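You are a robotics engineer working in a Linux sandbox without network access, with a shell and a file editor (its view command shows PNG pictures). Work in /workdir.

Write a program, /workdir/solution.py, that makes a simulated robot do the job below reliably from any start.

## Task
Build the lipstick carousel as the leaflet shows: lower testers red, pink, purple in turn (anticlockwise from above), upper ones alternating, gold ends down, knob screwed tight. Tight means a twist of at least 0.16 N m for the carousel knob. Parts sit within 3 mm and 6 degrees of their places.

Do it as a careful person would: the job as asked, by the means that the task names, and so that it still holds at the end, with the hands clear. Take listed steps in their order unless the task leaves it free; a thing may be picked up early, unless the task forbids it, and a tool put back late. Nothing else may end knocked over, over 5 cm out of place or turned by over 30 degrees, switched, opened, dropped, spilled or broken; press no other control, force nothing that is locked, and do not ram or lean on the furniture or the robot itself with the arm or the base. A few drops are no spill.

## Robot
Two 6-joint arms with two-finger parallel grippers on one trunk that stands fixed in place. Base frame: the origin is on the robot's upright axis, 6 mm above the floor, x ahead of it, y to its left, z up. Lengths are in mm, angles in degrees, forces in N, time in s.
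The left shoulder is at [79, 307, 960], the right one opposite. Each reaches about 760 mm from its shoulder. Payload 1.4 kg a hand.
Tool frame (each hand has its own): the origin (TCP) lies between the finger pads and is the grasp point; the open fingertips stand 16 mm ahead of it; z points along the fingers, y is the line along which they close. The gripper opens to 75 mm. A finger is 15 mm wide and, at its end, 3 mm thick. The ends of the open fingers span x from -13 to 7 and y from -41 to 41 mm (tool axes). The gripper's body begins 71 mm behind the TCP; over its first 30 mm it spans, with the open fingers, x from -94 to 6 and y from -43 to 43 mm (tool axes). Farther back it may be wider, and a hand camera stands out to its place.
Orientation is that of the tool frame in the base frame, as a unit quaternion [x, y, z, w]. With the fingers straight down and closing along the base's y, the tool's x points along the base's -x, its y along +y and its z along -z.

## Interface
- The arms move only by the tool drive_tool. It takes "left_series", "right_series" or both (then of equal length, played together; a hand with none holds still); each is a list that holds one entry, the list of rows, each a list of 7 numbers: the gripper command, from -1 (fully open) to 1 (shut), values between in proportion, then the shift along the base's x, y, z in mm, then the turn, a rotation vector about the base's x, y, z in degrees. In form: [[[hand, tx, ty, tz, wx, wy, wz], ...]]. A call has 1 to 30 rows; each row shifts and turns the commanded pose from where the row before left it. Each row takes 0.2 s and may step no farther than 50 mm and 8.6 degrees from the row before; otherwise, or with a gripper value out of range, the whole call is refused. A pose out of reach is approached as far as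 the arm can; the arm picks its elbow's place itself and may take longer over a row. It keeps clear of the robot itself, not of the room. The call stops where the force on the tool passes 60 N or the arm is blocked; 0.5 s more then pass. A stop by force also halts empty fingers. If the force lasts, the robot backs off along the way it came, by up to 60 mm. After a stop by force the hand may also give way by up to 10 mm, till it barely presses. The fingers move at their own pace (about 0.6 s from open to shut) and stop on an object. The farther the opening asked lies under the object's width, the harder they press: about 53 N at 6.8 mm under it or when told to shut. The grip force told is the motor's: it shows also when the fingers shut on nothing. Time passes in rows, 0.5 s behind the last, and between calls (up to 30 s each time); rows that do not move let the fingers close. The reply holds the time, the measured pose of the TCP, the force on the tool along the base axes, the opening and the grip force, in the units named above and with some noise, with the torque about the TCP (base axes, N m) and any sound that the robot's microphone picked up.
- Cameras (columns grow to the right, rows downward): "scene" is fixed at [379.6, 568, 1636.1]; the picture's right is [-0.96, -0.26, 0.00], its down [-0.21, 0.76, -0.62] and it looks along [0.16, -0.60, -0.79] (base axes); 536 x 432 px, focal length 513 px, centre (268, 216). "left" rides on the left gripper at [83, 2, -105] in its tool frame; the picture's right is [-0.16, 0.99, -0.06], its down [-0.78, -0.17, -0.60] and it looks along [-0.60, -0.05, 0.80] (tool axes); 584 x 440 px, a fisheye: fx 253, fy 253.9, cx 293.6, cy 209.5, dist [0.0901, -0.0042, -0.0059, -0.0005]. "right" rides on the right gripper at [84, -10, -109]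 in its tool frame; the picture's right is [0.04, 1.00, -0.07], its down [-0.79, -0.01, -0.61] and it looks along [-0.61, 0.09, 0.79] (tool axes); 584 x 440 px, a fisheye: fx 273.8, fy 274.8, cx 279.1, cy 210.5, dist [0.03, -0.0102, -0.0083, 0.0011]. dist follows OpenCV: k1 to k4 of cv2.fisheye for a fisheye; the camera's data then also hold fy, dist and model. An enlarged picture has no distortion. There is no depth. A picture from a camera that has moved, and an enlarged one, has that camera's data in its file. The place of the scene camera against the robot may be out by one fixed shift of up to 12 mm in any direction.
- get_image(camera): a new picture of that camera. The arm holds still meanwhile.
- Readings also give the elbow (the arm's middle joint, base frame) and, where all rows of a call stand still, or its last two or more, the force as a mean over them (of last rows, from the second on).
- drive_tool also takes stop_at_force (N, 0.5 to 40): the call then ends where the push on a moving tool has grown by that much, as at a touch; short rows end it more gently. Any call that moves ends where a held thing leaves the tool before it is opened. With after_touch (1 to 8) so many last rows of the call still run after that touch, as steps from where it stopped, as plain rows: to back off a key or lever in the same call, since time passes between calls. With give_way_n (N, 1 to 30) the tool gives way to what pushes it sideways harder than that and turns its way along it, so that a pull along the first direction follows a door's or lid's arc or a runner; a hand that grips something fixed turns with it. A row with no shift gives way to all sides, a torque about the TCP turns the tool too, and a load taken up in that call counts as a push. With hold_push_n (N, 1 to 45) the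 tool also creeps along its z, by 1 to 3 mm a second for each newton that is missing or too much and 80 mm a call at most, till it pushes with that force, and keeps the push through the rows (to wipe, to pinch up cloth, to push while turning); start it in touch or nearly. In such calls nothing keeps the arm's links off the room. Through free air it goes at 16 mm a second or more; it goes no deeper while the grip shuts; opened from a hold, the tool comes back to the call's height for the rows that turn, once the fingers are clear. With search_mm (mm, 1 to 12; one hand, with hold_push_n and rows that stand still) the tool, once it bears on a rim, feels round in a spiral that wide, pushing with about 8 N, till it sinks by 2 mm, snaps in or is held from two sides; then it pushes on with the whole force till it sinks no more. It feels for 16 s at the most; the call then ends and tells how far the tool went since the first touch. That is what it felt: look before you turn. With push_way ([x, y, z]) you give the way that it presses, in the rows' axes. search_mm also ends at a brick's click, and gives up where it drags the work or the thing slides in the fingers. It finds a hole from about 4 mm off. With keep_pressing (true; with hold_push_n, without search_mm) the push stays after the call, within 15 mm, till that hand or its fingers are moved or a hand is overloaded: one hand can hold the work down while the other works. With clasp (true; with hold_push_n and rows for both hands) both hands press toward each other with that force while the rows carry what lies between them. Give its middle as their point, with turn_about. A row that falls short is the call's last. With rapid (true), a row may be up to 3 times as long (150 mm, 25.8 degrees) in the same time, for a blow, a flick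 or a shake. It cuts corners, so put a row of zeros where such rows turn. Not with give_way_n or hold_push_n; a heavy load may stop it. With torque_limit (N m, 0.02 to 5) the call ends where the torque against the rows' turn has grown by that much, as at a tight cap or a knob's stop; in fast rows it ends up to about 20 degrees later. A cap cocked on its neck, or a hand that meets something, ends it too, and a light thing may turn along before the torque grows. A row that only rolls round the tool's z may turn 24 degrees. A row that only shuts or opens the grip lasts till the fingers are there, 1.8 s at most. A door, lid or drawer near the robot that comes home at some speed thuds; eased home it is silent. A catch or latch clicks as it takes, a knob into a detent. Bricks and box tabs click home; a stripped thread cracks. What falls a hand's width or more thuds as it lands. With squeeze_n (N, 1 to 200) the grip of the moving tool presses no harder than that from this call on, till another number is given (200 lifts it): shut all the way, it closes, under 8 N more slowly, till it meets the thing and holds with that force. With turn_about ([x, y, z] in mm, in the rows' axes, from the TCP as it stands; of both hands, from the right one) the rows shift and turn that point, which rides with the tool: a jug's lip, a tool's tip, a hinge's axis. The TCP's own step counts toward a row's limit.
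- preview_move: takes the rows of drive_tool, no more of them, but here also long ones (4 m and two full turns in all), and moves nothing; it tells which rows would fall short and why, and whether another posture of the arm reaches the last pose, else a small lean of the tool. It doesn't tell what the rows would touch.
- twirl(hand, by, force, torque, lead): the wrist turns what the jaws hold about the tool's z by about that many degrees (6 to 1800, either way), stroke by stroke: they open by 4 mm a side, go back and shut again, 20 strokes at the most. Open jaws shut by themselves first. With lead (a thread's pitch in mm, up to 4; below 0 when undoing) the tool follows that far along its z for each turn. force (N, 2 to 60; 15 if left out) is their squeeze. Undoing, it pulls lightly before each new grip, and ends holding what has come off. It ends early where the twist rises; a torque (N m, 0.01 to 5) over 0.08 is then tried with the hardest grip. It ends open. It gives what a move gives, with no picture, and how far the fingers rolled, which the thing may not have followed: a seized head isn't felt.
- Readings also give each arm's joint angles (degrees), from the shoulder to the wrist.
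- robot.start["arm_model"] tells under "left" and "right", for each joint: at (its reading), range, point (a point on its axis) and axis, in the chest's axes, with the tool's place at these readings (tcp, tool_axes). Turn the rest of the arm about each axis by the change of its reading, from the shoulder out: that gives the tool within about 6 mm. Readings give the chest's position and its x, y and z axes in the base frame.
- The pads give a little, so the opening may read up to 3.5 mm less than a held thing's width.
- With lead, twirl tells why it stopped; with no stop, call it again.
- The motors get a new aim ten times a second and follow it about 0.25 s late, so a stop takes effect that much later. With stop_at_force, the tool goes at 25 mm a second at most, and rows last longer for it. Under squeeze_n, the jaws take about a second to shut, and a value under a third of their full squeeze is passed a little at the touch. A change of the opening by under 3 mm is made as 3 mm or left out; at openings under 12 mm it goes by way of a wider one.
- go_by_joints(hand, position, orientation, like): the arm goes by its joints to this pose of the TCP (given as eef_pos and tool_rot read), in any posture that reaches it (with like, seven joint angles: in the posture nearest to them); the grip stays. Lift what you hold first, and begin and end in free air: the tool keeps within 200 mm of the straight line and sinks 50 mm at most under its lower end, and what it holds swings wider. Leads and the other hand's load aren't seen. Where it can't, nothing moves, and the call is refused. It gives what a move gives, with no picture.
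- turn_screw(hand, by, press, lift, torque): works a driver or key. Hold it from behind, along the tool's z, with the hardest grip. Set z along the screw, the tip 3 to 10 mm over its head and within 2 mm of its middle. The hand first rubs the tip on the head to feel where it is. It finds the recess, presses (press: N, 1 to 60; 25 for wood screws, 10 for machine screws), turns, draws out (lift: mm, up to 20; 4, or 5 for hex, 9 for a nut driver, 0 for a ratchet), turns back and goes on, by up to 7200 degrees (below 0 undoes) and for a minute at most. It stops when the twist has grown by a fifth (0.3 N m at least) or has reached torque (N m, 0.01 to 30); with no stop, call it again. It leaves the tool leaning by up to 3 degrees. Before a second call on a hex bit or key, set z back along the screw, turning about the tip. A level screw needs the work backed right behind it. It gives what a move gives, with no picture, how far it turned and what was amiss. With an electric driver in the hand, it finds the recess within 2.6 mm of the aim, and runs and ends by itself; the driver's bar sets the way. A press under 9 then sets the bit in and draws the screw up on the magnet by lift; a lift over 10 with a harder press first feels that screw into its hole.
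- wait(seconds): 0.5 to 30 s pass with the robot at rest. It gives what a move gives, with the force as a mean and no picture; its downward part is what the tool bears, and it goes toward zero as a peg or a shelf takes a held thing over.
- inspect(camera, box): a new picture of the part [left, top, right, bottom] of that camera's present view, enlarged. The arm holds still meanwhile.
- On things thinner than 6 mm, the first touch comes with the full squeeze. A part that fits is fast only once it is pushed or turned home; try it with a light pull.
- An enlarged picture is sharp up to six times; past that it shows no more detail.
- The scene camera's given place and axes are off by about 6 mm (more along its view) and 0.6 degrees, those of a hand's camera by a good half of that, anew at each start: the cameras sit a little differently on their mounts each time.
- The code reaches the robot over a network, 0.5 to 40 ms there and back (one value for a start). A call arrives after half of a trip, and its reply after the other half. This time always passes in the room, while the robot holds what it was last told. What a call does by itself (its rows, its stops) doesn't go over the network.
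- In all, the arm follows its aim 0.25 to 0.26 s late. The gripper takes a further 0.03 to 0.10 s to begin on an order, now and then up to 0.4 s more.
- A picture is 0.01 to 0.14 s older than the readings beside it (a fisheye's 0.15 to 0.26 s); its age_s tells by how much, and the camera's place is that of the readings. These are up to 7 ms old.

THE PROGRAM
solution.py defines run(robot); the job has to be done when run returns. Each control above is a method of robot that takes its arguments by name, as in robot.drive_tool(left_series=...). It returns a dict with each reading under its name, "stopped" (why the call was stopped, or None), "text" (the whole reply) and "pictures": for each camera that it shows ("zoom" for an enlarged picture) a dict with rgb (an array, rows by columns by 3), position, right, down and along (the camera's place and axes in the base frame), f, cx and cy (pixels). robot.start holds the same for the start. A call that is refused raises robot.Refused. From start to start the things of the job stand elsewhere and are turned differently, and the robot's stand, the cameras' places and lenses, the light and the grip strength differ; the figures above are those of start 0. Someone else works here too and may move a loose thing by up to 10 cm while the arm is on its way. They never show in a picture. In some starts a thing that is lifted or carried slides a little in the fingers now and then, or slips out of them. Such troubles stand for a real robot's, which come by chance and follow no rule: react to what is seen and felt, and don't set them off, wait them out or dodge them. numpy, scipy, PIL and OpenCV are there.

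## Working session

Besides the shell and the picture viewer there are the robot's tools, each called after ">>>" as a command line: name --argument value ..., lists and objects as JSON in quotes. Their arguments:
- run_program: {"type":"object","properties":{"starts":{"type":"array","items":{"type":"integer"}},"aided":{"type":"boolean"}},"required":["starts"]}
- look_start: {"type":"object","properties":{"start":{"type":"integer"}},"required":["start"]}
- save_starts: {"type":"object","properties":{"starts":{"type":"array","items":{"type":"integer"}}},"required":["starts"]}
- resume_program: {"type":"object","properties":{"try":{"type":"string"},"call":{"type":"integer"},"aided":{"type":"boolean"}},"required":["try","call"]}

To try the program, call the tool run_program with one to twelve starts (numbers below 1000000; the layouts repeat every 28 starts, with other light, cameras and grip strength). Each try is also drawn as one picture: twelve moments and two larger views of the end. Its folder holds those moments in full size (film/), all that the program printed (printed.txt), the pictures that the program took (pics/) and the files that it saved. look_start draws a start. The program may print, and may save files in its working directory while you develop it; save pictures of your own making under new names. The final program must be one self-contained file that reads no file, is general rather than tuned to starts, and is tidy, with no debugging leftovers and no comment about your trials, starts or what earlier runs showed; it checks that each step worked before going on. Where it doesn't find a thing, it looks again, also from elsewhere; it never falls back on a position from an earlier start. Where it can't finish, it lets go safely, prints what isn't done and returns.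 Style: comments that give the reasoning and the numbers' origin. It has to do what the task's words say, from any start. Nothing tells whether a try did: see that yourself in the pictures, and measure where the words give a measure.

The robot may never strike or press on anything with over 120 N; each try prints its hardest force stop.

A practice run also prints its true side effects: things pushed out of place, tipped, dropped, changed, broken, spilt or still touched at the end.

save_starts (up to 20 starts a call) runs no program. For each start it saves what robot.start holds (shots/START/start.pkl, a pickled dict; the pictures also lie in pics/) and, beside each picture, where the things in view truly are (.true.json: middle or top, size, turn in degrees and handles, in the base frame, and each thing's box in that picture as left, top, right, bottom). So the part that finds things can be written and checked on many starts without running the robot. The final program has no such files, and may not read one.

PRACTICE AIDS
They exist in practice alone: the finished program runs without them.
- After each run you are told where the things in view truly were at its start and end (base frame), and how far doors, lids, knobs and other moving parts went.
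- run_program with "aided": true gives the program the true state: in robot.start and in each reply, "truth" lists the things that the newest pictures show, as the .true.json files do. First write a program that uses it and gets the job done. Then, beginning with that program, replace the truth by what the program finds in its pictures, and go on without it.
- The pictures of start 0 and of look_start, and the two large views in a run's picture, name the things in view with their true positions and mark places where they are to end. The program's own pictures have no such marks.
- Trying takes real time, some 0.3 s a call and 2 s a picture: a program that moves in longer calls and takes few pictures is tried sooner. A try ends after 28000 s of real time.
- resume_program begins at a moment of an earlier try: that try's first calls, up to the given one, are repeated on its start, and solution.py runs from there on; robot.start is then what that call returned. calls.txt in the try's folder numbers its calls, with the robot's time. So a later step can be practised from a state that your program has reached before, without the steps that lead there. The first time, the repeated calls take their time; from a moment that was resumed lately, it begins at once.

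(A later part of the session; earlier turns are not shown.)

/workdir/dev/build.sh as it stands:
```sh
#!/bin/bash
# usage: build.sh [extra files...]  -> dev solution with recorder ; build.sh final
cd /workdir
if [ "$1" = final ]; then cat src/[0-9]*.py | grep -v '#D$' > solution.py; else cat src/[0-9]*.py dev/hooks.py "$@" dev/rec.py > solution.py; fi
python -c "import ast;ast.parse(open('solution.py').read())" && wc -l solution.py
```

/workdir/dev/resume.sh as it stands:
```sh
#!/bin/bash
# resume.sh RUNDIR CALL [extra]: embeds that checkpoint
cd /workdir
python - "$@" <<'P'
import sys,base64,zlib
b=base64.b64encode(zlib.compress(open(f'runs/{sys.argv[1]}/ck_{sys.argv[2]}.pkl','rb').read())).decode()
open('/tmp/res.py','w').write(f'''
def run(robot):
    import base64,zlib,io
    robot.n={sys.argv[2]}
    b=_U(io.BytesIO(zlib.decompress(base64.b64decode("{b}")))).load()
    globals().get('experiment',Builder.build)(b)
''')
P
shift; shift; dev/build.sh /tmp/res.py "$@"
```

```bash
cd /workdir && cat src/70_plan* src/80_build*
```

```text
# --------------------------------------------------------------------------
# Keeping clear: gaps, the choice of poses, and routes
# --------------------------------------------------------------------------

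AMPLE = 14.0        # the gap kept on the way: the arm cuts corners and swings by a few mm
ENOUGH = 6.0        # the gap wanted at a grip or a fit, where the hand is steered by sight


class Room:
    """What an arm has to keep clear of: the counter, the parts, other things, and the other arm."""

    def __init__(self, bench, arm, without=(), rival=None):
        self.arm, self.table = arm, bench.table
        parts = [part for part in bench.parts if part is not arm.held and part not in without]
        self.points = np.vstack([bench.clutter, *(part.cloud() for part in parts)])
        self.rival = np.vstack(arm.other.balls(arm.other.posture_for(rival)[0] if rival else arm.other.posture)[1:])

    def hand_gap(self, pose, opening, load=None):
        """The least gap round the hand at a pose, and round a part that it carries."""
        local = pose.into(self.points)
        local = local[np.all(np.abs(local + 87 * UP) < np.array([100, 58, 103]) + AMPLE, axis=1)]
        gap = AMPLE
        for block, shift in self.arm.shape.blocks(opening):
            # The fingers are meant to come close to the counter.
            gap = block.distance(local - shift).min(initial=gap)
            gap = min(gap, pose.out(block.corners + shift)[:, 2].min() - self.table + ENOUGH * shift.any())
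        if load:
            near = self.points[norm(self.points - load.middle) < load.reach + AMPLE]
            gap = min(load.distance(near).min(initial=gap), load.cloud()[:, 2].min() - self.table,
                      load.distance(self.rival).min() - BALL)
        return gap

    def arm_gap(self, posture):
        """The tool's pose in a posture, and the least gap round the arm's links."""
        tool, links, hand = self.arm.balls(posture)
        high = self.points[self.points[:, 2] > links[:, 2].min() - BALL - AMPLE]
        return tool, min(cdist(links, high).min(initial=1e3) - BALL, links[:, 2].min() - self.table - BALL,
                         cdist(np.vstack([links, hand]), self.rival).min() - 2 * BALL)

    def choose(self, options, opening, least=-20.0):
        """The best of options (cost, poses, tag) as (worth, poses, tag); worth is the gap less the cost."""
        best = (least, None, None)
        for cost, poses, tag in sorted(options, key=lambda option: option[0]):
            gap = ENOUGH
            for pose in poses:
                if gap - cost > best[0] and gap > 0.5:
                    gap = min(gap, self.hand_gap(pose, opening))
            for pose in poses:
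                if gap - cost > best[0] and gap > 0.5:
                    posture, short = self.arm.posture_for(pose) if self.arm.kin.may_reach(pose) else (None, 1)
                    gap = min(gap, self.arm_gap(posture)[1] - AMPLE + ENOUGH) if short < 0.3 else 0
            if gap - cost > best[0] and gap > 0.5:
                best = (gap - cost, poses, tag)
        return best

    def gap(self, posture):
        arm = self.arm
        tool, gap = self.arm_gap(posture)
        return min(gap, self.hand_gap(tool, arm.opening, arm.held and arm.held.at(tool @ arm.hold)))

    def length(self, a, b):
        """How far the hand's outer parts go from one posture to another: 3 mm for a degree of its turn."""
        poses = [self.arm.kin.forward(posture)[0] for posture in (a, (a + b) / 2, b)]
        return sum(norm(step[:3]) + 3 * norm(step[3:]) for step in (poses[1].minus(poses[0]), poses[2].minus(poses[1])))

    def route(self, goal):
        """The shortest clear chain of postures to a pose, by way of places above and behind both ends."""
        arm = self.arm
        nodes = [arm.posture, arm.posture_for(goal)[0]]
        gaps = [self.gap(node) for node in nodes]

        def clear(i, j):
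            # Near a tight end the gap may be as small as there, but it has to widen on the way.
            length = self.length(nodes[i], nodes[j])
            shares = np.random.default_rng(0).permutation(np.linspace(0, 1, int(length / 14) + 3)[1:-1])
            return all(self.gap(nodes[i] + share * (nodes[j] - nodes[i])) + 1.5
                       > min(AMPLE, gaps[i] + 0.05 * share * length, gaps[j] + 0.05 * (1 - share) * length)
                       for share in shares)

        if clear(0, 1):
            return nodes
        for end, pose in enumerate((arm.pose, goal)):
            back = unit((arm.kin.shoulder - pose.p) * [1, 1, 0])
            for rise, retreat in itertools.product((0, 45, 100, 180, 270), (0, 90, 190)):
                if (rise or retreat) and pose.p[2] + rise < self.table + 370:
                    node = arm.kin.inverse(pose.shifted(rise * UP + retreat * back), nodes[end])[0]
                    if self.gap(node) >= AMPLE:
                        nodes, gaps = nodes + [node], gaps + [AMPLE]
        spots = np.array([self.arm.kin.forward(node)[0].out([[0, 0, 0], [80, 0, -100]]).ravel() for node in nodes])
        costs, checked = cdist(spots, spots) + 40, set()
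        while True:
            before = shortest_path(costs, indices=0, return_predecessors=True)[1]
            chain = [1]
            while before[chain[0]] >= 0:
                chain.insert(0, before[chain[0]])
            if chain[0] != 0:
                raise Trouble(f"the {arm.side} arm has no clear way")
            for leg in zip(chain, chain[1:]):
                if leg not in checked and not clear(*leg):
                    costs[leg] = 0      # no edge
                    break
                checked.add(leg)
            else:
                return [nodes[i] for i in chain]

    def travel(self, goal):
        """Each leg starts and ends gently, so that the arm neither cuts corners nor jerks its load."""
        chain, postures = self.route(goal), []
        for a, b in zip(chain, chain[1:]):
            shares = (1 - np.cos(np.linspace(0, np.pi, int(self.length(a, b) / 32) + 4)[1:])) / 2
            postures += list(a + np.outer(shares, b - a))
        self.arm.move(postures)


# --------------------------------------------------------------------------
# Handling: taking a part, and putting it on the post or into a cup
# --------------------------------------------------------------------------

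FINGERTIP = np.array([6.3, 0.0, 16.0])      # the corner that is lowest when the hand is tilted
# For each kind, the radius that is gripped, and how far below the top the fingertips reach.
GRIPS = {"ring": (16.9, 7.3), "large plate": (14, 12), "small plate": (14, 13), "spacer": (10.9, 14),
         "drum": (22, 13), "knob": (15, 16), "tester": (9.4, 18)}
TILTS = (45, 48, 42, 50, 38, 52, 34, 55, 57, 59, 62, 65, 68)
SWINGS = range(-72, 73, 8)      # the hand's heading against the line from the shoulder
STANDOFF = 45.0                 # back along the fingers by this much, they are clear above the part
SLACK = 14.0                    # the fingers come and go this much wider than the part
SQUEEZE = 20.0                  # ample for parts of 100 g at the most
SEAT, CUP_DEPTH = FOOT[5][1], CUP[2][1] - CUP[0][1]


def gripping(part, heading, tilt):
    """The tool's pose for a grip on an upright part; its axis runs just behind the fingertips' corner."""
    axes = attitude(heading, tilt)
    return Pose(part.top - GRIPS[part.kind][1] * part.scale * UP + 1.5 * level(heading) - axes @ FINGERTIP, axes)


def carrying(hold, base, heading, lean=0.0):
    """The tool's pose at which a held part stands upright on base, or leans back by some degrees."""
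    axes = turn(turn_onto(hold.R[:, 2], UP))
    axes = turn([0, 0, heading - heading_of(axes)]) @ axes @ turn([0, -lean, 0])
    return Pose(base - axes @ hold.p, axes)


def backed(pose, by=STANDOFF):
    return pose.shifted(-by * pose.R[:, 2])


def width_of(part):
    return 2 * GRIPS[part.kind][0] * part.scale


def grips(arm, part):
    """The pads give by up to 3.5 mm."""
    return -4.5 < arm.opening - width_of(part) < 2


def ball(middle, radius):
    return middle + radius * np.vstack([circle(8), UP, -UP])


def cup_of(plate, number):
    return plate.pose.out(plate.scale * plate.shape.cups[number])


class Handler:
    """Plans grips, takes parts and sets them down."""

    def __init__(self, bench):
        self.bench, self.foot = bench, bench.foot
        self.stack = [bench.foot]       # the foot and all that is mounted on it
        self.side = 0.0                 # the swing that is preferred; a new try comes from another side

    def later(self, gone=()):
        """A stand-in for planning, with the carousel at its full size and without some parts."""
        later, bench = copy.copy(self), copy.copy(self.bench)
        bench.parts = [part for part in bench.parts if part not in gone] + [Part("carousel", self.foot.pose, bench.scale)]
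        later.bench = bench
        return later

    def headings(self, arm, place):
        """Headings for the hand at a place, each with its cost."""
        return [(0.03 * abs(swing - self.side), bearing(place - arm.kin.shoulder) + swing) for swing in SWINGS]

    def watch_post(self, arm):
        """Where an arm's camera sees the post about square to the other hand's heading."""
        heading = -65 * arm.sign
        return Pose(self.foot.pose.p - 200 * level(heading) + 235 * UP, attitude(heading, 42))

    def watch(self, arm):
        pose = self.watch_post(arm)
        if norm(pose.p - arm.pose.p) > 15:
            Room(self.bench, arm).travel(pose)
        arm.open_wide()

    def seat_cost(self, arm, seat):
        """Cups on the hand's side of the post are best seen and reached."""
        return 0.03 * (seat - self.foot.pose.p)[:2] @ unit((seat - arm.kin.shoulder)[:2])

    def best_place(self, arm, part, seat, hold):
        """The best way to set a held part on its seat, as (worth, poses, (heading, lean, drop))."""
        options = []
        # The post has to pass the gripper's body, and the camera has to stay off the counter: the lowest
        # ring can only be brought within some mm of its seat, leaning as far as its short bore lets it.
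        for lean, drop in ((0, 0), (4, 0), (7, 0), (9, 2), (9, 5)) if part.kind == "ring" else ((0, 0),):
            for cost, heading in self.headings(arm, seat):
                end = carrying(hold, seat + drop * UP, heading, lean)
                entry = 30 if part.colour else self.foot.top[2] + 15 - seat[2]
                options.append((cost + 0.1 * (lean + drop) + self.seat_cost(arm, seat),
                                [end, backed(end), end.shifted(entry * UP)], (heading, lean, drop)))
        return Room(self.bench, arm, [part], self.watch_post(arm.other)).choose(options, width_of(part) + SLACK)

    def way_onto(self, arm, seat):
        _, poses, way = self.best_place(arm, arm.held, seat, arm.hold)
        note('put', arm.held, way)  #D
        if not poses:
            raise BadHold(f"the {arm.held} cannot be fitted as it is held")
        return way

    def plan(self, part, seat):
        """The best (worth, arm, grip) by which a part is brought to a seat, or merely taken if there is none."""
        best = (-20.0, None, None)
        for rank, arm in enumerate(sorted(self.bench.arms, key=lambda arm: norm(part.pose.p - arm.kin.shoulder))):
            room = Room(self.bench, arm, rival=self.watch_post(arm.other))
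            for tilt in TILTS:
                extra = rank + 0.04 * abs(tilt - (52 if part.kind == "knob" else 45))
                options = [(cost + extra, [gripping(part, heading, tilt), backed(gripping(part, heading, tilt))], None)
                           for cost, heading in self.headings(arm, part.pose.p)]
                worth, poses, _ = room.choose(options, width_of(part) + SLACK, best[0] + 0.2)
                if poses and seat is not None:
                    worth = min(worth, self.best_place(arm, part, seat, poses[0].inverse() @ part.pose)[0] - extra)
                if poses and worth > best[0]:
                    best = (worth, arm, poses[0])
        note('plan', part, part.pose.p, best[0], best[1] and best[1].side, best[2])  #D
        return best

    def sight_loose(self, arm, part):
        view = arm.look(ball(part.middle, part.reach + 5))
        rest = Pose(part.pose.p, turn(turn_onto(part.axis, UP)) @ part.pose.R)
        belief = Belief(rest, 2, 0.5, 1.5 if part.colour else 0.2, spin_of(part, 2))
        part.pose = measure([view], {part: belief}, self.bench.parts)[part].pose
        check(part)  #D

    def close_on(self, arm, part, offset, sight, squeeze):
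        """Steers the fingertips to an offset from the part's top, looking after each step, and grips."""
        allowed = np.array([1.8, 1.3, 1.0 if part.kind == "ring" else 1.8])
        for attempt in range(8):
            sight(arm, part)
            miss = part.top + offset - arm.pose.out(FINGERTIP)
            note(' grip miss', miss @ turn([0, 0, heading_of(arm.pose.R)]))  #D
            if np.all(np.abs(miss @ turn([0, 0, heading_of(arm.pose.R)])) < allowed * (1 + 0.15 * attempt)):
                break
            if norm(miss) > 15:
                raise Lost(part)
            arm.nudge(arm.pose.p, miss)
        else:
            raise Trouble(f"the fingers could not be brought round the {part}")
        arm.set_fingers(0, squeeze_n=squeeze)
        note(' gripped', arm.opening, width_of(part))  #D
        if not grips(arm, part):
            raise Trouble(f"the fingers did not close on the {part}")
        arm.take(part)

    def pick(self, arm, part, grip):
        offset = grip.out(FINGERTIP) - part.top
        self.watch(arm.other)
        arm.set_fingers(width_of(part) + SLACK)
        Room(self.bench, arm).travel(backed(grip))
        self.sight_loose(arm, part)
        grip = grip.shifted(part.top + offset - grip.out(FINGERTIP))
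        arm.follow([backed(grip, 30), grip])
        self.close_on(arm, part, offset, self.sight_loose, SQUEEZE)
        arm.hold.p[1] -= arm.hold.out(part.height * UP)[1]      # the jaws have centred it
        arm.follow([arm.pose.shifted(30 * UP)], 6)
        part.sunk = -1.0

    def let_go(self, arm):
        part, arm.held = arm.held, None
        arm.set_fingers(width_of(part) + SLACK)
        arm.follow([backed(arm.pose)])

    def free_spots(self, arm, part):
        """Places amid the kit (so surely on the counter) with room for a part, each with its cost."""
        spots = box(range(400, 680, 20), range(-400, 401, 20), [self.bench.table])
        spots = spots[self.bench.ground.find_simplex(spots[:, :2]) >= 0]
        room = cdist(spots[:, :2], Room(self.later().bench, arm, [part]).points[::3, :2]).min(axis=1) - part.reach
        costs = 0.02 * np.abs(norm((spots - arm.kin.shoulder)[:, :2]) - 500) - 0.08 * room.clip(0, 50)
        return [(costs[i], spots[i]) for i in np.argsort(costs) if room[i] > 10][:25]

    def set_down(self, arm):
        """Stands the held part on a free spot, as upright as its hold allows."""
        part, options = arm.held, []
        for (cost, spot), lean in itertools.product(self.free_spots(arm, part), (0, -8, 8, -20, 20, -45, 45, -90, 90)):
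            for extra, heading in self.headings(arm, spot)[::3]:
                pose = carrying(arm.hold, spot, heading, lean)
                pose = pose.shifted((spot[2] - part.at(pose @ arm.hold).cloud()[:, 2].min()) * UP)
                options.append((cost + extra + np.sqrt(abs(lean)), [pose.shifted(25 * UP), pose, backed(pose)], None))
        poses = Room(self.later().bench, arm).choose(options, width_of(part) + SLACK)[1]
        if not poses:
            raise Trouble(f"there is no room to set the {part} down")
        note('set down', part, poses[1])  #D
        Room(self.bench, arm).travel(poses[0])
        arm.follow(poses[1:2], 5, free=False)
        self.let_go(arm)

    def drag(self, part):
        """Draws a part that is too far off for a grip nearer, with the shut fingertips pressed on its top.

        Rolled to the side, the camera is out of the way and the hand can lie flatter, which adds 5 cm of reach.
        """
        best = (-20.0, None, None)
        for arm in self.bench.arms:
            room, options = Room(self.bench, arm, [part], self.watch_post(arm.other)), []
            ahead = bearing(part.pose.p - arm.kin.shoulder)
            for length, aside in itertools.product((80, 55, 30), (0, -25, 25, -45, 45, -62, 62)):
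                shift = -length * level(ahead + aside)
                if min(part.at(part.pose.shifted(share * shift)).distance(room.points).min() for share in (0.5, 1)) < 12:
                    continue
                cost = 0.08 * max(norm((part.pose.p + shift - arm.kin.shoulder)[:2]) - 670, 0) + 0.01 * length
                for tilt, roll, swing in itertools.product((56, 60, 63, 66), (-90, -65, 65, 90), (0, -12, 12)):
                    axes = attitude(ahead + swing, tilt, roll)
                    # Pressed beyond its middle, a tall part does not tip toward the hand.
                    aim = part.top + 0.25 * min(part.height, width_of(part)) * level(ahead)
                    pose = Pose(aim - axes @ [2, -3 * np.sign(roll), 16], axes)
                    options.append((cost + 0.1 * (tilt - 56) + 0.03 * abs(swing),
                                    [pose.shifted(20 * UP), pose, pose.shifted(shift), pose.shifted(shift + 20 * UP)], arm))
            found = room.choose(options, 0, best[0])
            best = found if found[1] else best
        _, poses, arm = best
        note('drag', part, best[0], poses and (arm.side, poses[1], poses[2].p - poses[1].p))  #D
        if not poses:
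            raise Trouble(f"the {part} is out of reach")
        self.watch(arm.other)
        arm.set_fingers(0, squeeze_n=SQUEEZE)
        Room(self.bench, arm).travel(poses[0])
        planned = part.top
        self.sight_loose(arm, part)
        poses = [pose.shifted(part.top - planned) for pose in poses]
        path = [poses[1], poses[1], *between(poses[1:3], 4, 5)]
        arm.follow(poses[1:2], 5)
        arm.bear(path, [1.5] * len(path))
        arm.follow(poses[3:], 6)
        part.pose = part.pose.shifted(poses[2].p - poses[1].p)
        self.sight_loose(arm, part)


class Fitter(Handler):
    """Puts parts on the post and testers into the cups."""

    def seat(self):
        """Where the next part on the post comes to rest."""
        heights = [part.height for part in self.stack[1:] if not part.colour]
        return self.foot.pose.p + (SEAT * self.bench.scale + sum(heights)) * UP

    def shift_stack(self, shift):
        for part in self.stack:
            part.pose = part.pose.shifted(shift * [1, 1, 0])

    def spin_plate(self, plate, angle):
        for part in [plate, *plate.riders.values()]:
            part.pose = part.pose.turned([0, 0, angle], self.foot.pose.p)

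    def follow_twin(self, part, twin):
        """Moves the whole stack to where one of its parts was seen."""
        self.shift_stack(twin.pose.p - part.pose.p)
        self.spin_plate(part, spin_of(part, twin.pose.minus(part.pose)[5]))

    def mounted(self, part, doubt):
        """A plate with testers on one side leans within the play of its bore."""
        return Belief(part.pose, 2 * doubt, 0.7, 0.1 + spin_of(part, 0.4), spin_of(part, 3 * doubt))

    def look_both(self, arm, points):
        """The arms' calibrations differ by up to 6 mm, so the onlooker's place counts for less."""
        views = [arm.look(points), arm.other.look(points)]
        views[1].spread = 3 * VIEW_SPREAD
        return views

    def sight_plate(self, arm, plate):
        """Measures how a plate is turned; the testers' colours tell its like cups apart."""
        views = self.look_both(arm, ball(plate.top, plate.radius))
        self.follow_twin(plate, measure(views, {plate: self.mounted(plate, 1.3)}, self.bench.parts)[plate])
        suits = {}
        for angle in np.arange(0, 360, 360 / len(plate.shape.cups)):
            twins = [rider.at(rider.pose.turned([0, 0, angle], plate.pose.p)) for rider in plate.riders.values()]
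            suits[angle] = 0.3 * (angle == 0) + sum(view.pick(view.paint(twin.colour), view.project(ball(twin.badge, 5))).mean()
                                                    for view in views for twin in twins)
        note(' plate suits', np.array(list(suits.values())))  #D
        self.spin_plate(plate, max(suits, key=suits.get))

    def enter(self, arm, target, mouth, depth, heading):
        """Brings the held part that deep over or into a mouth on the target; gives the mouth's place.

        A step errs by about 1 mm each way and the chamfers catch 2.7 mm, so both cameras look after
        every step; a part that has landed on the rim is lifted and lined up anew.
        """
        part, stuck, deepest = arm.held, 0, -1.0
        Room(self.bench, arm).travel(carrying(arm.hold, mouth + 15 * UP, heading))
        mouth, seen, onlooker = target.pose.into(mouth), target, None
        below = 30 if target is self.foot else mouth[2] - target.height / 2
        for attempt in range(30):
            views = self.look_both(arm, np.vstack([ball(part.middle, part.reach),
                                                   ball(seen.pose.out(mouth) - below * UP, 32)]))
            doubt = 0.6 if attempt else 1.3
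            if onlooker:
                views[1].expected, views[1].spread = onlooker, 1.5 * VIEW_SPREAD
            twins = measure(views, {part: Belief(part.pose, doubt, doubt, 2 * doubt, spin_of(part, 2), arm.pose.p),
                                    target: self.mounted(target, doubt).about(Pose(seen.pose.p, target.pose.R))},
                            self.bench.parts)
            part.pose, seen, onlooker = twins[part].pose, twins[target], views[1].pose
            arm.take(part)
            check(part, seen)  #D
            if part.colour and abs(seen.pose.minus(target.pose)[5]) > 12:
                raise Trouble(f"the {target} has turned")
            self.follow_twin(target, seen)
            goal = seen.pose.out(mouth)
            aside, sunk = norm((goal - part.pose.p)[:2]), (goal - part.pose.p)[2]
            note(' enter', (goal - part.pose.p) @ turn([0, 0, heading]), 'lean', part.lean)  #D
            if sunk > depth and aside < 2.7:
                return goal
            stuck, deepest = (0, sunk) if sunk > deepest + 0.5 or sunk < -1 else (stuck + 1, deepest)
            lined_up = aside < 1.3 + 0.03 * attempt and part.lean < 1.5 and sunk > -6
            if lined_up and stuck < 3 or sunk > 0.5 and aside < 2.7 and stuck < 2 and part.lean < 4:
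                # The hand skids forward as soon as it bears on something, so it aims a little short.
                arm.nudge(part.pose.p, (goal - part.pose.p) * [1, 1, 0] - 0.4 * level(heading)
                          - min(depth + 3 - sunk, 7.0 if sunk < 0 else 9.0) * UP, free=False)
            elif sunk > -1:
                arm.nudge(part.pose.p, (sunk + 4) * UP)
            elif aside > 3.5 or sunk < -7 or part.lean > 1.3:
                arm.follow([carrying(arm.hold, goal + 3.5 * UP, heading)], 5)
            else:
                arm.nudge(part.pose.p, goal + 2.8 * UP - part.pose.p)
        raise Trouble(f"the {part} would not go in")

    def verify(self, arm, part, seat):
        """Sees that a part sits upright on its seat."""
        twin = part.at(Pose(seat, turn(turn_onto(part.axis, UP)) @ part.pose.R))
        views = self.look_both(arm, ball(twin.middle, twin.reach + 10))
        seen = measure(views, {twin: Belief(twin.pose, 2, 1, 1.5 if part.colour else 0.5, spin_of(part, 4))},
                       [other for other in self.bench.parts if other is not part])[twin]
        check(seen)  #D
        if abs(seen.pose.p[2] - seat[2]) > 3.5 or seen.lean > 6 or norm(seen.pose.p - seat) > 12:
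            raise Lost(part)
        part.pose = twin.pose
        self.stack.append(part)
        if not part.colour:
            self.follow_twin(part, seen)

    def put_on_post(self, arm):
        part = arm.held
        heading, lean, drop = self.way_onto(arm, self.seat())
        # The upper testers may hide the post, so the drum is aimed by their plate.
        target = self.plates()[-1] if part.kind == "drum" else self.foot
        tip = self.enter(arm, target, self.foot.top, 6.5, heading)
        # The thread ends in a shoulder 12 mm down, on which a part can still catch.
        for _ in range(3):
            arm.nudge(part.pose.p, tip - 19 * UP - 0.5 * level(heading) - part.pose.p, free=False)
            if part.pose.p[2] < tip[2] - 15:
                break
        else:
            raise Trouble(f"the {part} sticks on the post")
        seat = np.r_[tip[:2], self.seat()[2] + drop]
        arm.follow([carrying(arm.hold, (part.pose.p + seat) / 2, heading, lean),
                    carrying(arm.hold, seat, heading, lean)], 6, free=False)
        note(' above seat', part.pose.p - seat)  #D
        self.let_go(arm)
        self.verify(arm, part, self.seat())

    def plates(self):
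        return [part for part in self.stack if len(part.shape.cups)]

    def put_in_cup(self, arm, plate, number):
        part, depth = arm.held, CUP_DEPTH * plate.scale
        heading = self.way_onto(arm, cup_of(plate, number))[0]
        rim = self.enter(arm, plate, cup_of(plate, number) + depth * UP, 4.5, heading)
        arm.nudge(part.pose.p, rim - (depth - 1) * UP - part.pose.p, free=False)
        note(' above seat', part.pose.p - rim + depth * UP)  #D
        if part.pose.p[2] > rim[2] - 6:
            raise Trouble(f"the {part} sticks in its cup")
        self.let_go(arm)
        self.verify(arm, part, cup_of(plate, number))

    def swing(self, arm, plate, angle):
        """Turns a plate by up to a right angle: the fingers stand loosely round a tester and lead it along."""
        post, options = self.foot.pose.p, []
        ahead = bearing(post - arm.kin.shoulder)
        self.watch(arm.other)
        for tester, share, tilt, follow in itertools.product(plate.riders.values(), (1.0, 0.7, 0.4), (45, 52), (0.5, 0.8)):
            poses = []
            for step in np.linspace(0, share * angle, 5):
                there = tester.at(tester.pose.turned([0, 0, step], post))
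                poses.append(gripping(there, ahead + follow * wrap(bearing(post - there.pose.p) - ahead), tilt))
            cost = 10 * (1 - share) + self.seat_cost(arm, poses[2].p) + 0.04 * tilt + follow
            options.append((cost, [backed(poses[0]), *poses, backed(poses[-1])], share * angle))
        width = width_of(tester)
        _, poses, angle = Room(self.bench, arm, without=plate.riders.values()).choose(options, width + 8)
        if not poses:
            raise Trouble(f"the {plate} cannot be turned")
        note('swing', angle)  #D
        arm.set_fingers(width + SLACK)
        Room(self.bench, arm).travel(poses[0])
        arm.follow(poses[1:2])
        arm.set_fingers(width + 4)
        arm.follow(poses[2:-1], 5, free=False)
        arm.set_fingers(width + SLACK)
        arm.follow(poses[-1:])
        self.spin_plate(plate, angle - 10 * np.sign(angle))     # the play in the fingers and in the cup is lost
        self.sight_plate(arm, plate)
```

```bash
cd /workdir && cat src/85_knob* src/90_main*; cat dev/hooks.py dev/rec.py dev/t32.py; cat resume.sh
```

```text
# --------------------------------------------------------------------------
# The knob
# --------------------------------------------------------------------------

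TIGHT = 0.22            # N m: the task's 0.16, and 0.06 for the error of the torque reading
HOLD_DOWN = 20.0        # the loose foot turns along at 0.1 N m; each newton on it adds some 0.015 N m


class Screwer(Fitter):
    """Screws the knob on.  No hand reaches it from straight above, so a tilted hand swings round it."""

    def sweep(self, arm, pose_at, most):
        """The headings, clockwise and 6 degrees apart, of the widest swing round the knob within reach."""
        ahead = bearing(self.foot.pose.p - arm.kin.shoulder)
        ends = []
        for sign in (1, -1):
            swing = 0
            while swing < most and arm.posture_for(pose_at(ahead + sign * (swing + 12)))[1] < 0.3:
                swing += 6
            ends.append(ahead + sign * swing)
        return np.arange(ends[0], ends[1] - 1, -6)

    def start_knob(self, arm):
        """Sets the knob on the thread and turns it until a light pull no longer lifts it."""
        knob = arm.held
        self.way_onto(arm, self.foot.top)
        headings = self.sweep(arm, lambda heading: carrying(arm.hold, self.foot.top, heading), 54)
        # Of the two ends, the one toward the onlooker is cut short: it would look along the same line, and be near.
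        ahead = bearing(self.foot.pose.p - arm.kin.shoulder)
        headings = headings[(headings - ahead) * arm.sign > -25]
        headings = headings[headings - ahead < 25]
        tip = self.enter(arm, self.stack[-1], self.foot.top, 2.8 * knob.scale, headings[0])
        poses = [carrying(arm.hold, tip - 4 * UP, heading) for heading in (headings[0], *headings)]
        arm.bear(poses, [2.0] * len(poses))
        low = knob.pose.p[2]
        arm.bear(poses[-1:] * 4, [0, -1.5, -3, -3])     # the carousel weighs 6 N; a free hand rises by 12 mm
        note(' pull', knob.pose.p[2] - low, arm.force)  #D
        if knob.pose.p[2] > low + 5:
            raise Trouble("the knob has not caught its thread")
        arm.bear(poses[-1:] * 2, [-1.5, 0])
        arm.held = None
        arm.set_fingers(width_of(knob) + SLACK)
        knob.pose = Pose(np.r_[self.foot.pose.p[:2], tip[2] - 4])
        self.stack.append(knob)

    def sight_knob(self, arm, knob):
        """Also measures the gap between the knob and the drum."""
        drum = self.stack[-2]
        twins = measure([arm.look(ball(drum.top, 40))],
                        {part: Belief(part.pose, 2, 1, 0.3) for part in (knob, drum)}, self.bench.parts)
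        self.shift_stack(twins[knob].pose.p - knob.pose.p)
        knob.pose = Pose(twins[knob].pose.p)
        self.gap = (knob.pose.p[2] - twins[drum].top[2]) / knob.scale

    def stroke(self, arm, knob, push):
        """Grips the knob anew and turns it on; with a push, only until it is tight.  Tells whether it got tight."""
        tilt = np.interp(norm((knob.pose.p - arm.kin.shoulder)[:2]), (540, 620), (50, 60))      # flatter reaches farther
        # Far round to the side, a push would load the wrist's weakest joint.
        headings = self.sweep(arm, lambda heading: gripping(knob, heading, tilt), 30 if push else 54)
        grip = gripping(knob, headings[0], tilt)
        if norm(grip.out(FINGERTIP) - arm.pose.out(FINGERTIP)) > 15:
            arm.set_fingers(width_of(knob) + SLACK)
            Room(self.bench, arm).travel(backed(grip))
            self.sight_knob(arm, knob)
        back = np.linspace(heading_of(arm.pose.R), headings[0], int(abs(heading_of(arm.pose.R) - headings[0]) / 6.8) + 2)
        arm.follow([gripping(knob, heading, tilt) for heading in back[1:]], 14)
        self.close_on(arm, knob, gripping(knob, headings[0], tilt).out(FINGERTIP) - knob.top, self.sight_knob,
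                      200 if push else SQUEEZE)
        place, tight = knob.pose.p, False
        poses = [arm.pose.turned([0, 0, -angle], place) for angle in np.arange(0, np.ptp(headings) + 1, 3 if push else 6)]
        if push:
            ramp = np.linspace(0, push, 7)
            arm.bear(poses[:1] * 7, ramp)
            before = arm.torque[2]
            try:
                arm.bear(poses[1:], [push] * len(poses), torque_limit=TIGHT)
                self.twist = arm.torque[2] - before
                note(' pressed', arm.force, self.twist)  #D
                arm.bear(poses[-1:] * 7, ramp[::-1])
            except Stopped as stop:
                tight = "torque" in str(stop)
                arm.bear([min(poses, key=lambda pose: abs(pose.minus(arm.pose)[5]))], [0])
        else:
            arm.bear(poses[1:], [0.5] * len(poses))
        note('STROKE', self.gap, push, tight, arm.force, arm.torque, knob_truth())  #D
        arm.held, knob.pose = None, Pose(place)
        arm.set_fingers(width_of(knob) + SLACK)
        return tight

    def tighten(self, arm, knob):
        """The knob meets the post's shoulder 2 mm over the drum; a free stroke takes it down by a third of a mm."""
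        self.bench.retire(arm.other)
        gaps, tights, push = [], [], HOLD_DOWN
        while not gaps or gaps[-1] > 3.2 and (len(gaps) < 7 or gaps[-7] - gaps[-1] > 0.5):
            self.stroke(arm, knob, 0.0)
            gaps.append(self.gap)
        # Over a long stroke the torque reading drifts, so a second one from a new grip has to confirm it.
        while tights[-2:] != [True, True]:
            if push > HOLD_DOWN + 12 or len(tights) > 16:
                raise Unfinished("the knob was not felt to be tight")
            self.twist = 0.0
            tights.append(self.stroke(arm, knob, push))
            push += 4 * (self.twist > 0.14)        # the foot has turned along
        arm.follow([backed(arm.pose)])
        if self.gap > 4.5:
            raise Unfinished("the knob is tight, but not down")


# --------------------------------------------------------------------------
# The job, step by step
# --------------------------------------------------------------------------

COLUMN = ("foot", "ring", "large plate", "spacer", "ring", "small plate", "drum", "knob")
COLOURS = {"large plate": ("red", "pink", "purple"), "small plate": ("brown", "orange")}    # anticlockwise


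class Builder(Screwer):
    def loose(self, kind, colour=None):
        return [part for part in self.bench.parts if (part.kind, part.colour) == (kind, colour) and part not in self.stack]

    def holder(self):
        return next((arm for arm in self.bench.arms if arm.held), None)

    def nearest_arm(self, place):
        return min(self.bench.arms, key=lambda arm: norm(place - arm.kin.shoulder))

    def worth_later(self, part):
        """How well a part can be gripped when its turn comes; of the rings, the second one's turn."""
        before = COLUMN[:len(COLUMN) - COLUMN[::-1].index(part.kind)]
        gone = [other for other in self.bench.parts
                if other is not part and (other.kind in before or other.colour and "drum" in before)]
        return self.later(gone).plan(part, None)[0]

    def bring_nearer(self, part):
        self.part, (_, arm, grip) = part, self.plan(part, None)
        if not arm:
            return self.drag(part)
        self.pick(arm, part, grip)
        self.set_down(arm)
        self.sight_loose(arm, part)

    def clear_behind(self):
        """Parts that the growing carousel would cut off are fetched out while only the post is in the way."""
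        for kind in COLUMN[3:]:
            for part in 4 * self.loose(kind):
                if self.worth_later(part) > 0:
                    break
                self.bring_nearer(part)

    def fetch(self, parts, seat):
        """Takes one of some like parts (rather an early one) so that it can go on a seat; gives the arm."""
        for _ in range(5):
            if self.holder():
                return self.holder()
            plans = [self.plan(part, seat) for part in parts]
            number = np.argmax([worth - 0.5 * rank for rank, (worth, _, _) in enumerate(plans)])
            self.part, (_, arm, grip) = parts[number], plans[number]
            if arm:
                self.pick(arm, self.part, grip)
            else:
                self.bring_nearer(self.part)
        raise Trouble(f"no good grip on the {self.part} was found")

    def next_cup(self, plate, arm):
        """The cups are filled clockwise, and the plate is turned on so that the next one faces the arm."""
        count, near = len(plate.shape.cups), bearing(arm.kin.shoulder - self.foot.pose.p)

        def offset(number):
            return wrap(bearing(cup_of(plate, number) - plate.pose.p) - near)

        if not plate.riders:
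            return min(range(count), key=lambda number: abs(offset(number) - 57 + 180 / count))
        number = (list(plate.riders)[-1] - 1) % count
        for _ in range(4):
            if abs(offset(number)) > 58 and not self.holder():
                self.swing(arm, plate, np.clip(35 - offset(number), -90, 90))
        return number

    def step(self):
        """Does the next thing that the leaflet shows; tells whether that was the last."""
        column = [part for part in self.stack if not part.colour]
        top, self.cup = column[-1], None
        self.part = self.holder() and self.holder().held
        if len(top.riders) < len(top.shape.cups):
            rack = np.mean([socket.pose.p for socket in self.loose("socket")], axis=0)
            self.cup = self.next_cup(top, self.nearest_arm(rack))
            colours = COLOURS[top.kind]
            # The first tester sets where the order begins.
            first, colour = next(((number, rider.colour) for number, rider in top.riders.items()), (self.cup, colours[0]))
            colour = colours[(colours.index(colour) + self.cup - first) % len(colours)]
            self.put_in_cup(self.fetch(self.loose("tester", colour), cup_of(top, self.cup)), top, self.cup)
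            top.riders[self.cup] = self.part
        elif top.kind == "drum":
            self.start_knob(self.fetch(self.loose("knob"), self.foot.top))
        elif top.kind == "knob":
            self.tighten(min(self.bench.arms, key=lambda arm: norm(arm.pose.p - top.pose.p)), top)
        else:
            self.put_on_post(self.fetch(self.loose(COLUMN[len(column)]), self.seat()))
        return top.kind == "knob"

    def withdraw(self, arm):
        """Lifts the hand, with or without a part, out of whatever it was at."""
        if arm.held and not grips(arm, arm.held):
            arm.held = None
        if arm.held:
            on_post = norm((arm.held.middle - self.foot.top)[:2]) < 15
            rise = self.foot.top[2] + 15 - arm.held.pose.p[2] if on_post else 25.0
        else:
            if arm.grip > 0.99:
                arm.set_fingers(width_of(self.part or self.stack[-1]) + SLACK)
            rise = 30.0 if Room(self.bench, arm).gap(arm.posture) < AMPLE else 0.0
        if rise > 0:
            arm.follow([arm.pose.shifted(rise * UP)], 6)

    def find_stack(self, views):
        """The carousel is known by its uppermost disc."""
        disc = (self.plates() or [self.foot])[-1]
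        others = [part for part in self.bench.parts if part not in self.stack and part is not self.part]
        score, twin = self.bench.search(disc, views, others)
        note('stack', score, twin and twin.pose.minus(disc.pose))  #D
        if score > LIKELY:
            self.shift_stack(twin.pose.p - disc.pose.p)

    def recover(self, trouble, tries):
        """Gets clear, and finds out how things stand after a trouble."""
        bench, part = self.bench, self.part
        worker = min(bench.arms, key=lambda arm: norm(arm.pose.p - self.foot.top))
        at_seat = part and norm((part.pose.p - self.foot.pose.p)[:2]) < self.foot.radius
        for arm in bench.arms:
            self.withdraw(arm)
        if self.holder() and (tries % 3 == 2 or isinstance(trouble, BadHold) or getattr(trouble, "part", None) is part):
            self.set_down(self.holder())
        elif at_seat and not self.holder() and part.kind != "knob":
            try:        # it may have slid home by itself
                self.verify(worker, part, cup_of(self.plates()[-1], self.cup) if part.colour else self.seat())
                if part.colour:
                    self.plates()[-1].riders[self.cup] = part
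                return
            except Lost:
                pass
        if isinstance(trouble, Lost) or part and not self.holder():
            views = bench.tour()
            self.find_stack(views)
            if part and not self.holder():
                bench.find_again(part, views, self.stack)
        for plate in self.plates()[-1:] if self.cup is not None or isinstance(trouble, Lost) else ():
            for arm in bench.arms:
                if not arm.held:
                    self.watch(arm)
            self.sight_plate(self.holder().other if self.holder() else worker, plate)
        if self.holder():
            self.watch(self.holder().other)

    def build(self):
        done, tries, trouble = False, 0, None
        while not done:
            checkpoint(self)  #D
            count = len(self.stack)
            try:
                if trouble:
                    self.recover(trouble, tries - 1)
                trouble = None
                done = self.step()
            except Trouble as new:
                print(f"Trouble: {new}.")
                note('TROUBLE', new)  #D
                trouble, tries = new, tries + 1
            if len(self.stack) > count:
                tries = int(bool(trouble))
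            if tries > 7:
                raise Unfinished(str(trouble))
            self.side = (0, 24, -24)[tries % 3]

    def to_do(self):
        left = [str(part) for part in self.bench.parts if part.kind != "socket" and part not in self.stack]
        return ", ".join([*left, "tightening the knob"])


def run(robot):
    bench, builder = Bench(robot), None
    try:
        bench.survey()
        builder = Builder(bench)
        builder.build()
    except (Trouble, Unfinished) as reason:
        print(f"Not finished, for {reason}. Still to do: {builder.to_do() if builder else 'everything'}.")
    for arm in bench.arms:
        try:
            if builder:
                builder.withdraw(arm)
            if arm.held:
                builder.set_down(arm)
            bench.retire(arm)
        except Trouble as trouble:
            print(f"The {arm.side} hand stays where it is, for {trouble}.")


# ---------------- development hooks (not in the final program) ----------------
_LOG = [None]
def _fmt(a):
    if isinstance(a, (float, np.floating)): return '%.2f' % a
    if isinstance(a, Pose): return '<%s h%.1f t%.1f>' % (np.round(a.p, 1), heading_of(a.R), tilt_of(a.R))
    if isinstance(a, (tuple, list)): return '(' + ' '.join(map(_fmt, a)) + ')'
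    if isinstance(a, np.ndarray): return '[' + ' '.join('%.2f' % v for v in a.ravel()) + ']'
    return str(a)
def note(*a):
    r = globals().get('REC')
    if _LOG[0] is not False: print(('%d:' % r.n) if r else '', *map(_fmt, a), file=_LOG[0], flush=True)
def draw(view,sightings,text='',k=1,gamma=0.75):
    im=cv2.resize((255*(view.rgb[:,:,::-1]/255)**gamma).astype(np.uint8),None,fx=k,fy=k,interpolation=cv2.INTER_CUBIC)
    for s in sightings:
        if not len(s.points) or s.view is not view: continue
        px=view.project(s.places());ok=(s.strength>0)&(np.abs(s.misses())<1.8*s.tolerance)
        for p,o in zip(px,ok): cv2.circle(im,tuple(int(v) for v in np.clip(((p+.5)*k-.5)*16,-1e6,1e6)),18,(0,255,0) if o else (255,80,0),-1,cv2.LINE_AA,4)
    im=np.ascontiguousarray(im[::-1,::-1])
    cv2.putText(im,text,(3,20),0,0.7,(0,0,0),4);cv2.putText(im,text,(3,20),0,0.7,(0,255,255),2)
    return im
def show(tag, views, sightings):
    r = globals().get('REC')
    if r:
        for i, v in enumerate(views):
            cv2.imwrite('d_%04d_%d_%s.jpg' % (r.n, i, tag.replace(' ', '_')), draw(v, sightings, '%d %s' % (r.n, tag)))
_KN={'carousel foot':'foot','thrust ring':'ring','large carousel plate':'large plate','small carousel plate':'small plate','spacer tube':'spacer','sign drum':'drum','carousel knob':'knob'}
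def check(*parts):
    r = globals().get('REC')
    for p in parts:
        c = [t for t in (getattr(r, 'truth', None) or []) if _KN.get(t['name'], t['name'].replace('lipstick ', '')) == str(p)]
        if c:
            t = min(c, key=lambda t: norm(p.middle - t['centre']))
            note('     TRUTH', p, t['centre'], 'tilt', t['tilt'], 'yaw', t['yaw'], 'est-true', p.middle - t['centre'], 'lean', p.lean)
import pickle as _pkl
class _P(_pkl.Pickler):
    def persistent_id(s, o):
        if isinstance(o, type) and globals().get(o.__name__) is o and o.__module__ == __name__: return 'c:' + o.__name__
        if o is globals().get('REC', 0.5): return 'robot'
        if isinstance(o, Shape): return 's:' + [k for k, v in SHAPES.items() if v is o][0]
class _U(_pkl.Unpickler):
    def persistent_load(s, k): return globals().get('REC') if k == 'robot' else SHAPES[k[2:]] if k[0] == 's' else globals()[k[2:]]
def checkpoint(b):
    r = globals().get('REC')
    if r:
        with open('ck_%d.pkl' % r.n, 'wb') as f: _P(f).dump(b)
        note('CHECKPOINT', r.last['clock'])
def restore(path): return _U(open(path, 'rb')).load()
def knob_truth():
    d = {t['name']: t for t in getattr(globals().get('REC'), 'last', {}).get('truth', [])}
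    f, n = d.get('carousel foot'), d.get('carousel knob')
    return (f['centre'], f['yaw'], f['tilt'], 'rel', (n['yaw'] - f['yaw']) % 360) if f and n else ''


# ---------------- development recorder (not in the final program) ----------------
import pickle as _pk, time as _tm, traceback as _tb
np.set_printoptions(precision=2, suppress=True, linewidth=170)
class _Rec:
    def __init__(s, robot):
        s._r = robot; s.start = robot.start; s.Refused = robot.Refused; s.n = 0
        s.f = open('rec.pkl', 'wb'); _pk.dump(dict(robot.start), s.f); s.last = robot.start
    def __getattr__(s, name):
        fn = getattr(s._r, name)
        def call(**k):
            r = fn(**k); s.n += 1
            if name != 'inspect': s.last = r
            else: s.truth = r.get('truth')
            _pk.dump((name, k, dict(r)), s.f); s.f.flush()
            return r
        return call
_run = run
def run(robot):
    global REC
    _LOG[0] = open('log.txt', 'w'); REC = _Rec(robot); t = _tm.time(); c = _tm.process_time()
    try: _run(REC)
    except Exception: note(_tb.format_exc()); print(_tb.format_exc().strip().split('\n')[-1])
    print('calls', REC.n, 'real %.0f cpu %.0f clock %s' % (_tm.time() - t, _tm.process_time() - c, REC.last['clock']))
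# offline planning over all layouts from the saved truth
from lib import *
S._LOG[0]=False
class Done(Exception):pass
def bench_of(s):
    class R: start=pickle.load(open(f'/workdir/shots/{s}/start.pkl','rb'))
    B=Bench(R());T=truth(s);f=[t for t in T if tname(t)=='foot'][0];B.scale=f['size'][2]/217.6*.995;B.table=f['centre'][2]-f['size'][2]/2
    for t in T:
        n=tname(t).split();k,c=('tester',n[0]) if n[-1]=='tester' else (tname(t),None)
        if k not in SHAPES: continue
        p=Part(k,Pose([*t['centre'][:2],B.table+4*bool(c)],turn([0,0,t['yaw']])),B.scale,c);B.parts.append(p)
        if c:B.parts.append(Part('socket',Pose([*t['centre'][:2],B.table]),B.scale))
        if k=='foot':B.foot=p
    B.ground=Delaunay([p.pose.p[:2] for p in B.parts]);return B
if __name__=='__main__':
  for s in map(int,sys.argv[1:]):
    B=bench_of(s);b=Builder(B);o=[];t0=time.time()
    def watch(arm): raise Done
    b.watch=watch;log=[];S.note=lambda *a:log.append(a)
    for kind in COLUMN[1:]:
        P=sorted(b.loose(kind),key=lambda p:norm(p.pose.p-b.nearest_arm(p.pose.p).kin.shoulder))
        if not P: o.append('no '+kind);continue
        for i in range(3):
            pl=[b.plan(p,b.foot.top if kind=='knob' else b.seat()) for p in P];n=np.argmax([x[0]-.5*r for r,x in enumerate(pl)]);p=P[n];w,arm,g=pl[n]
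            r=norm((p.pose.p-b.nearest_arm(p.pose.p).kin.shoulder)[:2])
            if arm:
                if w<1.5 or i: o.append('%s r%d w%.1f t%d'%(kind,r,w,round(tilt_of(g.R))))
                break
            if b.plan(p,None)[1]: o.append('%s r%d MOVE'%(kind,r));break
            try:b.drag(p)
            except Done: d=log[-1];o.append('%s r%d DRAG w%.1f %s'%(kind,r,d[2],d[3][2][:2].round()));p.pose=p.pose.shifted(d[3][2])
            except Trouble as e: o.append('%s r%d FAIL'%(kind,r));break
        p.pose=Pose(b.seat());b.stack.append(p)
        for i in range(len(p.shape.cups)):
            q=[x for x in B.parts if x.colour and x not in b.stack]
            if q: q[0].pose=Pose(cup_of(p,i));b.stack.append(q[0])
    print(s,'%ds'%(time.time()-t0),' | '.join(o),flush=True)cat: resume.sh: No such file or directory
```

```bash
cd /workdir && ls dev && cat dev/resume.sh dev/lib.py dev/lg.sh && sed -n 280,292p src/30_vision.py && cat dev/knobs.json | head -c 600
```

```text
_all.py
a.png
all0.png
all12.png
all24.png
b.png
build.sh
dims.py
e1.py
e2.py
e3.py
e4.py
e5.py
e6.py
e7.py
e8.py
e9.py
ed.py
exp_base.py
fitk.py
hooks.py
kin.py
knobs.json
lg.sh
lib.py
lm.py
m1.py
mont.py
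moves.py
rec.py
replay.py
resume.sh
rr.py
sfm.py
t1.py
t10.py
t11.py
t12.py
t13.py
t14.py
t15.py
t16.py
t17.py
t18.py
t19.py
t2.py
t20.py
t21.py
t22.py
t23.py
t24.py
t25.py
t26.py
t27.py
t28.py
t29.py
t3.py
t30.py
t31.py
t32.py
t33.py
t34.py
t35.py
t4.py
t5.py
t6.py
t7.py
t8.py
t9.py
#!/bin/bash
# resume.sh RUNDIR CALL [extra]: embeds that checkpoint
cd /workdir
python - "$@" <<'P'
import sys,base64,zlib
b=base64.b64encode(zlib.compress(open(f'runs/{sys.argv[1]}/ck_{sys.argv[2]}.pkl','rb').read())).decode()
open('/tmp/res.py','w').write(f'''
def run(robot):
    import base64,zlib,io
    robot.n={sys.argv[2]}
    b=_U(io.BytesIO(zlib.decompress(base64.b64decode("{b}")))).load()
    globals().get('experiment',Builder.build)(b)
''')
P
shift; shift; dev/build.sh /tmp/res.py "$@"
import os
os.environ['OPENBLAS_NUM_THREADS']='1'
import glob,os,sys
_src=''.join(open(f).read() for f in sorted(glob.glob('/workdir/src/[0-9]*.py'))+['/workdir/dev/hooks.py'])
if open('/workdir/dev/_all.py').read()!=_src:
    _t='/workdir/dev/_all%d'%os.getpid();open(_t,'w').write(_src);os.replace(_t,'/workdir/dev/_all.py')
from _all import *
import _all as S
import pickle,json,time
np.set_printoptions(precision=2,suppress=True,linewidth=160)
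def truth(s):
    T={}
    for c in('scene','left','right'):
        for t in json.load(open(f'/workdir/shots/{s}/pics/000_{c}.true.json'))['things']:
            T[(t['name'],tuple(t['centre']))]=t
    return list(T.values())
def mont(ims,n,path='/workdir/dev/a.png',sz=None):
    H=max(i.shape[0] for i in ims);W=max(i.shape[1] for i in ims);o=[]
    for i in ims:
        c=np.zeros((H,W,3),np.uint8);c[:i.shape[0],:i.shape[1]]=i
        if sz: c=cv2.resize(c,(sz,sz*H//W),interpolation=cv2.INTER_AREA)
        o.append(c)
    while len(o)%n:o.append(np.zeros_like(o[0]))
    cv2.imwrite(path,np.vstack([np.hstack(o[i:i+n]) for i in range(0,len(o),n)]))
def rd_of(l,play=0):
    a=l['cam'];r=l['r'];return Reading(Pose(r[a+'_eef_pos'],Rotation.from_quat(r[a+'_tool_rot']).as_matrix()),np.array(r[a+'_joint angles'])[JOINTS],play,r[a+'_opening'])
def cam_of(p): return Pose(p['position'],turn(turn_of(np.c_[p['right'],p['down'],p['along']])))
def load(run):
    f=open(glob.glob(f'/workdir/runs/{run}')[0]+'/rec.pkl','rb');st=pickle.load(f);L=[]
    while True:
        try:L.append(pickle.load(f))
        except Exception:break
    return st,L
def survey_views(run,n=None):
    "rebuild the views of a recorded run"
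    st,L=load(run)
    class R: start=st
    rb=R();B=Bench(rb);V=[]
    for name,k,r in L:
        if name=='inspect':
            if k['camera']=='scene': continue
            rb.inspect=lambda **k:r;a=getattr(B,k['camera']);V.append(a.look(a.camera.out([[0,0,1]])))
            if len(V)==n:break
        elif name!='get_image':
            for a in B.arms:a.read(r)
    return st,B,V
KN={'carousel foot':'foot','thrust ring':'ring','large carousel plate':'large plate','small carousel plate':'small plate','spacer tube':'spacer','sign drum':'drum','carousel knob':'knob'}
def tname(t): return KN.get(t['name'],t['name'].replace('lipstick ',''))
def compare(B,T,quiet=False):
    P=[];Q=[];miss=[]
    for t in T:
        c=[p for p in B.parts if str(p)==tname(t) and norm(p.middle-t['centre'])<32]
        if c:P.append(c[0].middle);Q.append(t['centre'])
        else: miss.append((tname(t),t['centre']))
    P=np.array(P);Q=np.array(Q);p=P-P.mean(0);q=Q-Q.mean(0);R=Rotation.align_vectors(p,q)[0];q=R.apply(q);k=(p*q).sum()/(q*q).sum()
    return f"shift {P.mean(0)-Q.mean(0)} turn {R.as_rotvec(degrees=True)} stretch {k:.4f} res {(p-k*q).std(0)} MISS {miss}"
def measures(run):
    "recorded measure() calls, rebuilt with the present classes"
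    T,out=pickle.load(open('/tmp/m_%s.pkl'%run,'rb'))
    for e in out:
        parts=[]
        for d in e['parts']:
            p=Part(d['kind'],Pose(*d['pose']),d['scale'],d['colour']);p.sunk=d['sunk'];parts.append(p)
        views=[]
        for d in e['views']:
            v=View(d['pic'],Pose(*d['pose']),d['gains'],[HandAt(HandShape(Pose(*m)),Pose(*p),o) for m,p,o in d['hands']]);v.spread=d['spread'];views.append(v)
        B={}
        for i,(p,steps) in e['beliefs'].items():
            b=Belief(Pose(*p),1,1);b.steps=steps;B[parts[i]]=b
        yield e,views,B,parts
#!/bin/bash
# lg.sh RUN from to [exclude-regex]
awk -F: -v a=$2 -v b=$3 '$1+0>=a && $1+0<=b' /workdir/runs/$1/log.txt | grep -Ev "${4:-search|calib}" | sed -E 's/\.00([] )])/\1/g; s/([ [(-])0\./\1./g; s/  +/ /g; s/large plate/LP/g; s/small plate/SP/g; s/ tester/T/g' | cut -c1-${W:-200}
            H += J.T @ J
            g += J.T @ misses
        step = -np.linalg.solve(H, g)
        for thing in things:
            thing.pose = thing.pose.plus(step[spans[id(thing)]])
    return np.linalg.inv(H)[:6 * len(beliefs), :6 * len(beliefs)]


class Find:
    """A part, sought in one or more views within about 2.5 standard deviations of a belief.

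    Random poses are rated and the best ones refined; the outline is then drawn onto the edges.
    self.part is a twin of the part at the pose found; edges, paints and fit rate it from 0 to 1.
{"0": [647.0, -282.0], "1": [710.0, -57.0], "2": [776.0, -180.0], "3": [740.0, -189.0], "4": [734.0, -120.0], "5": [704.0, -306.0], "6": [731.0, -216.0], "7": [662.0, -324.0], "8": [752.0, -222.0], "9": [617.0, -267.0], "10": [695.0, -255.0], "11": [590.0, -297.0], "12": [626.0, -291.0], "13": [632.0, -285.0], "14": [686.0, -267.0], "15": [650.0, -186.0], "16": [689.0, -183.0], "17": [566.0, -309.0], "18": [650.0, -219.0], "19": [752.0, -129.0], "20": [719.0, -186.0], "21": [584.0, -306.0], "22": [629.0, -324.0], "23": [653.0, -255.0], "24": [785.0, -120.0], "25": [635.0, -339.0], "26": [734.0
```

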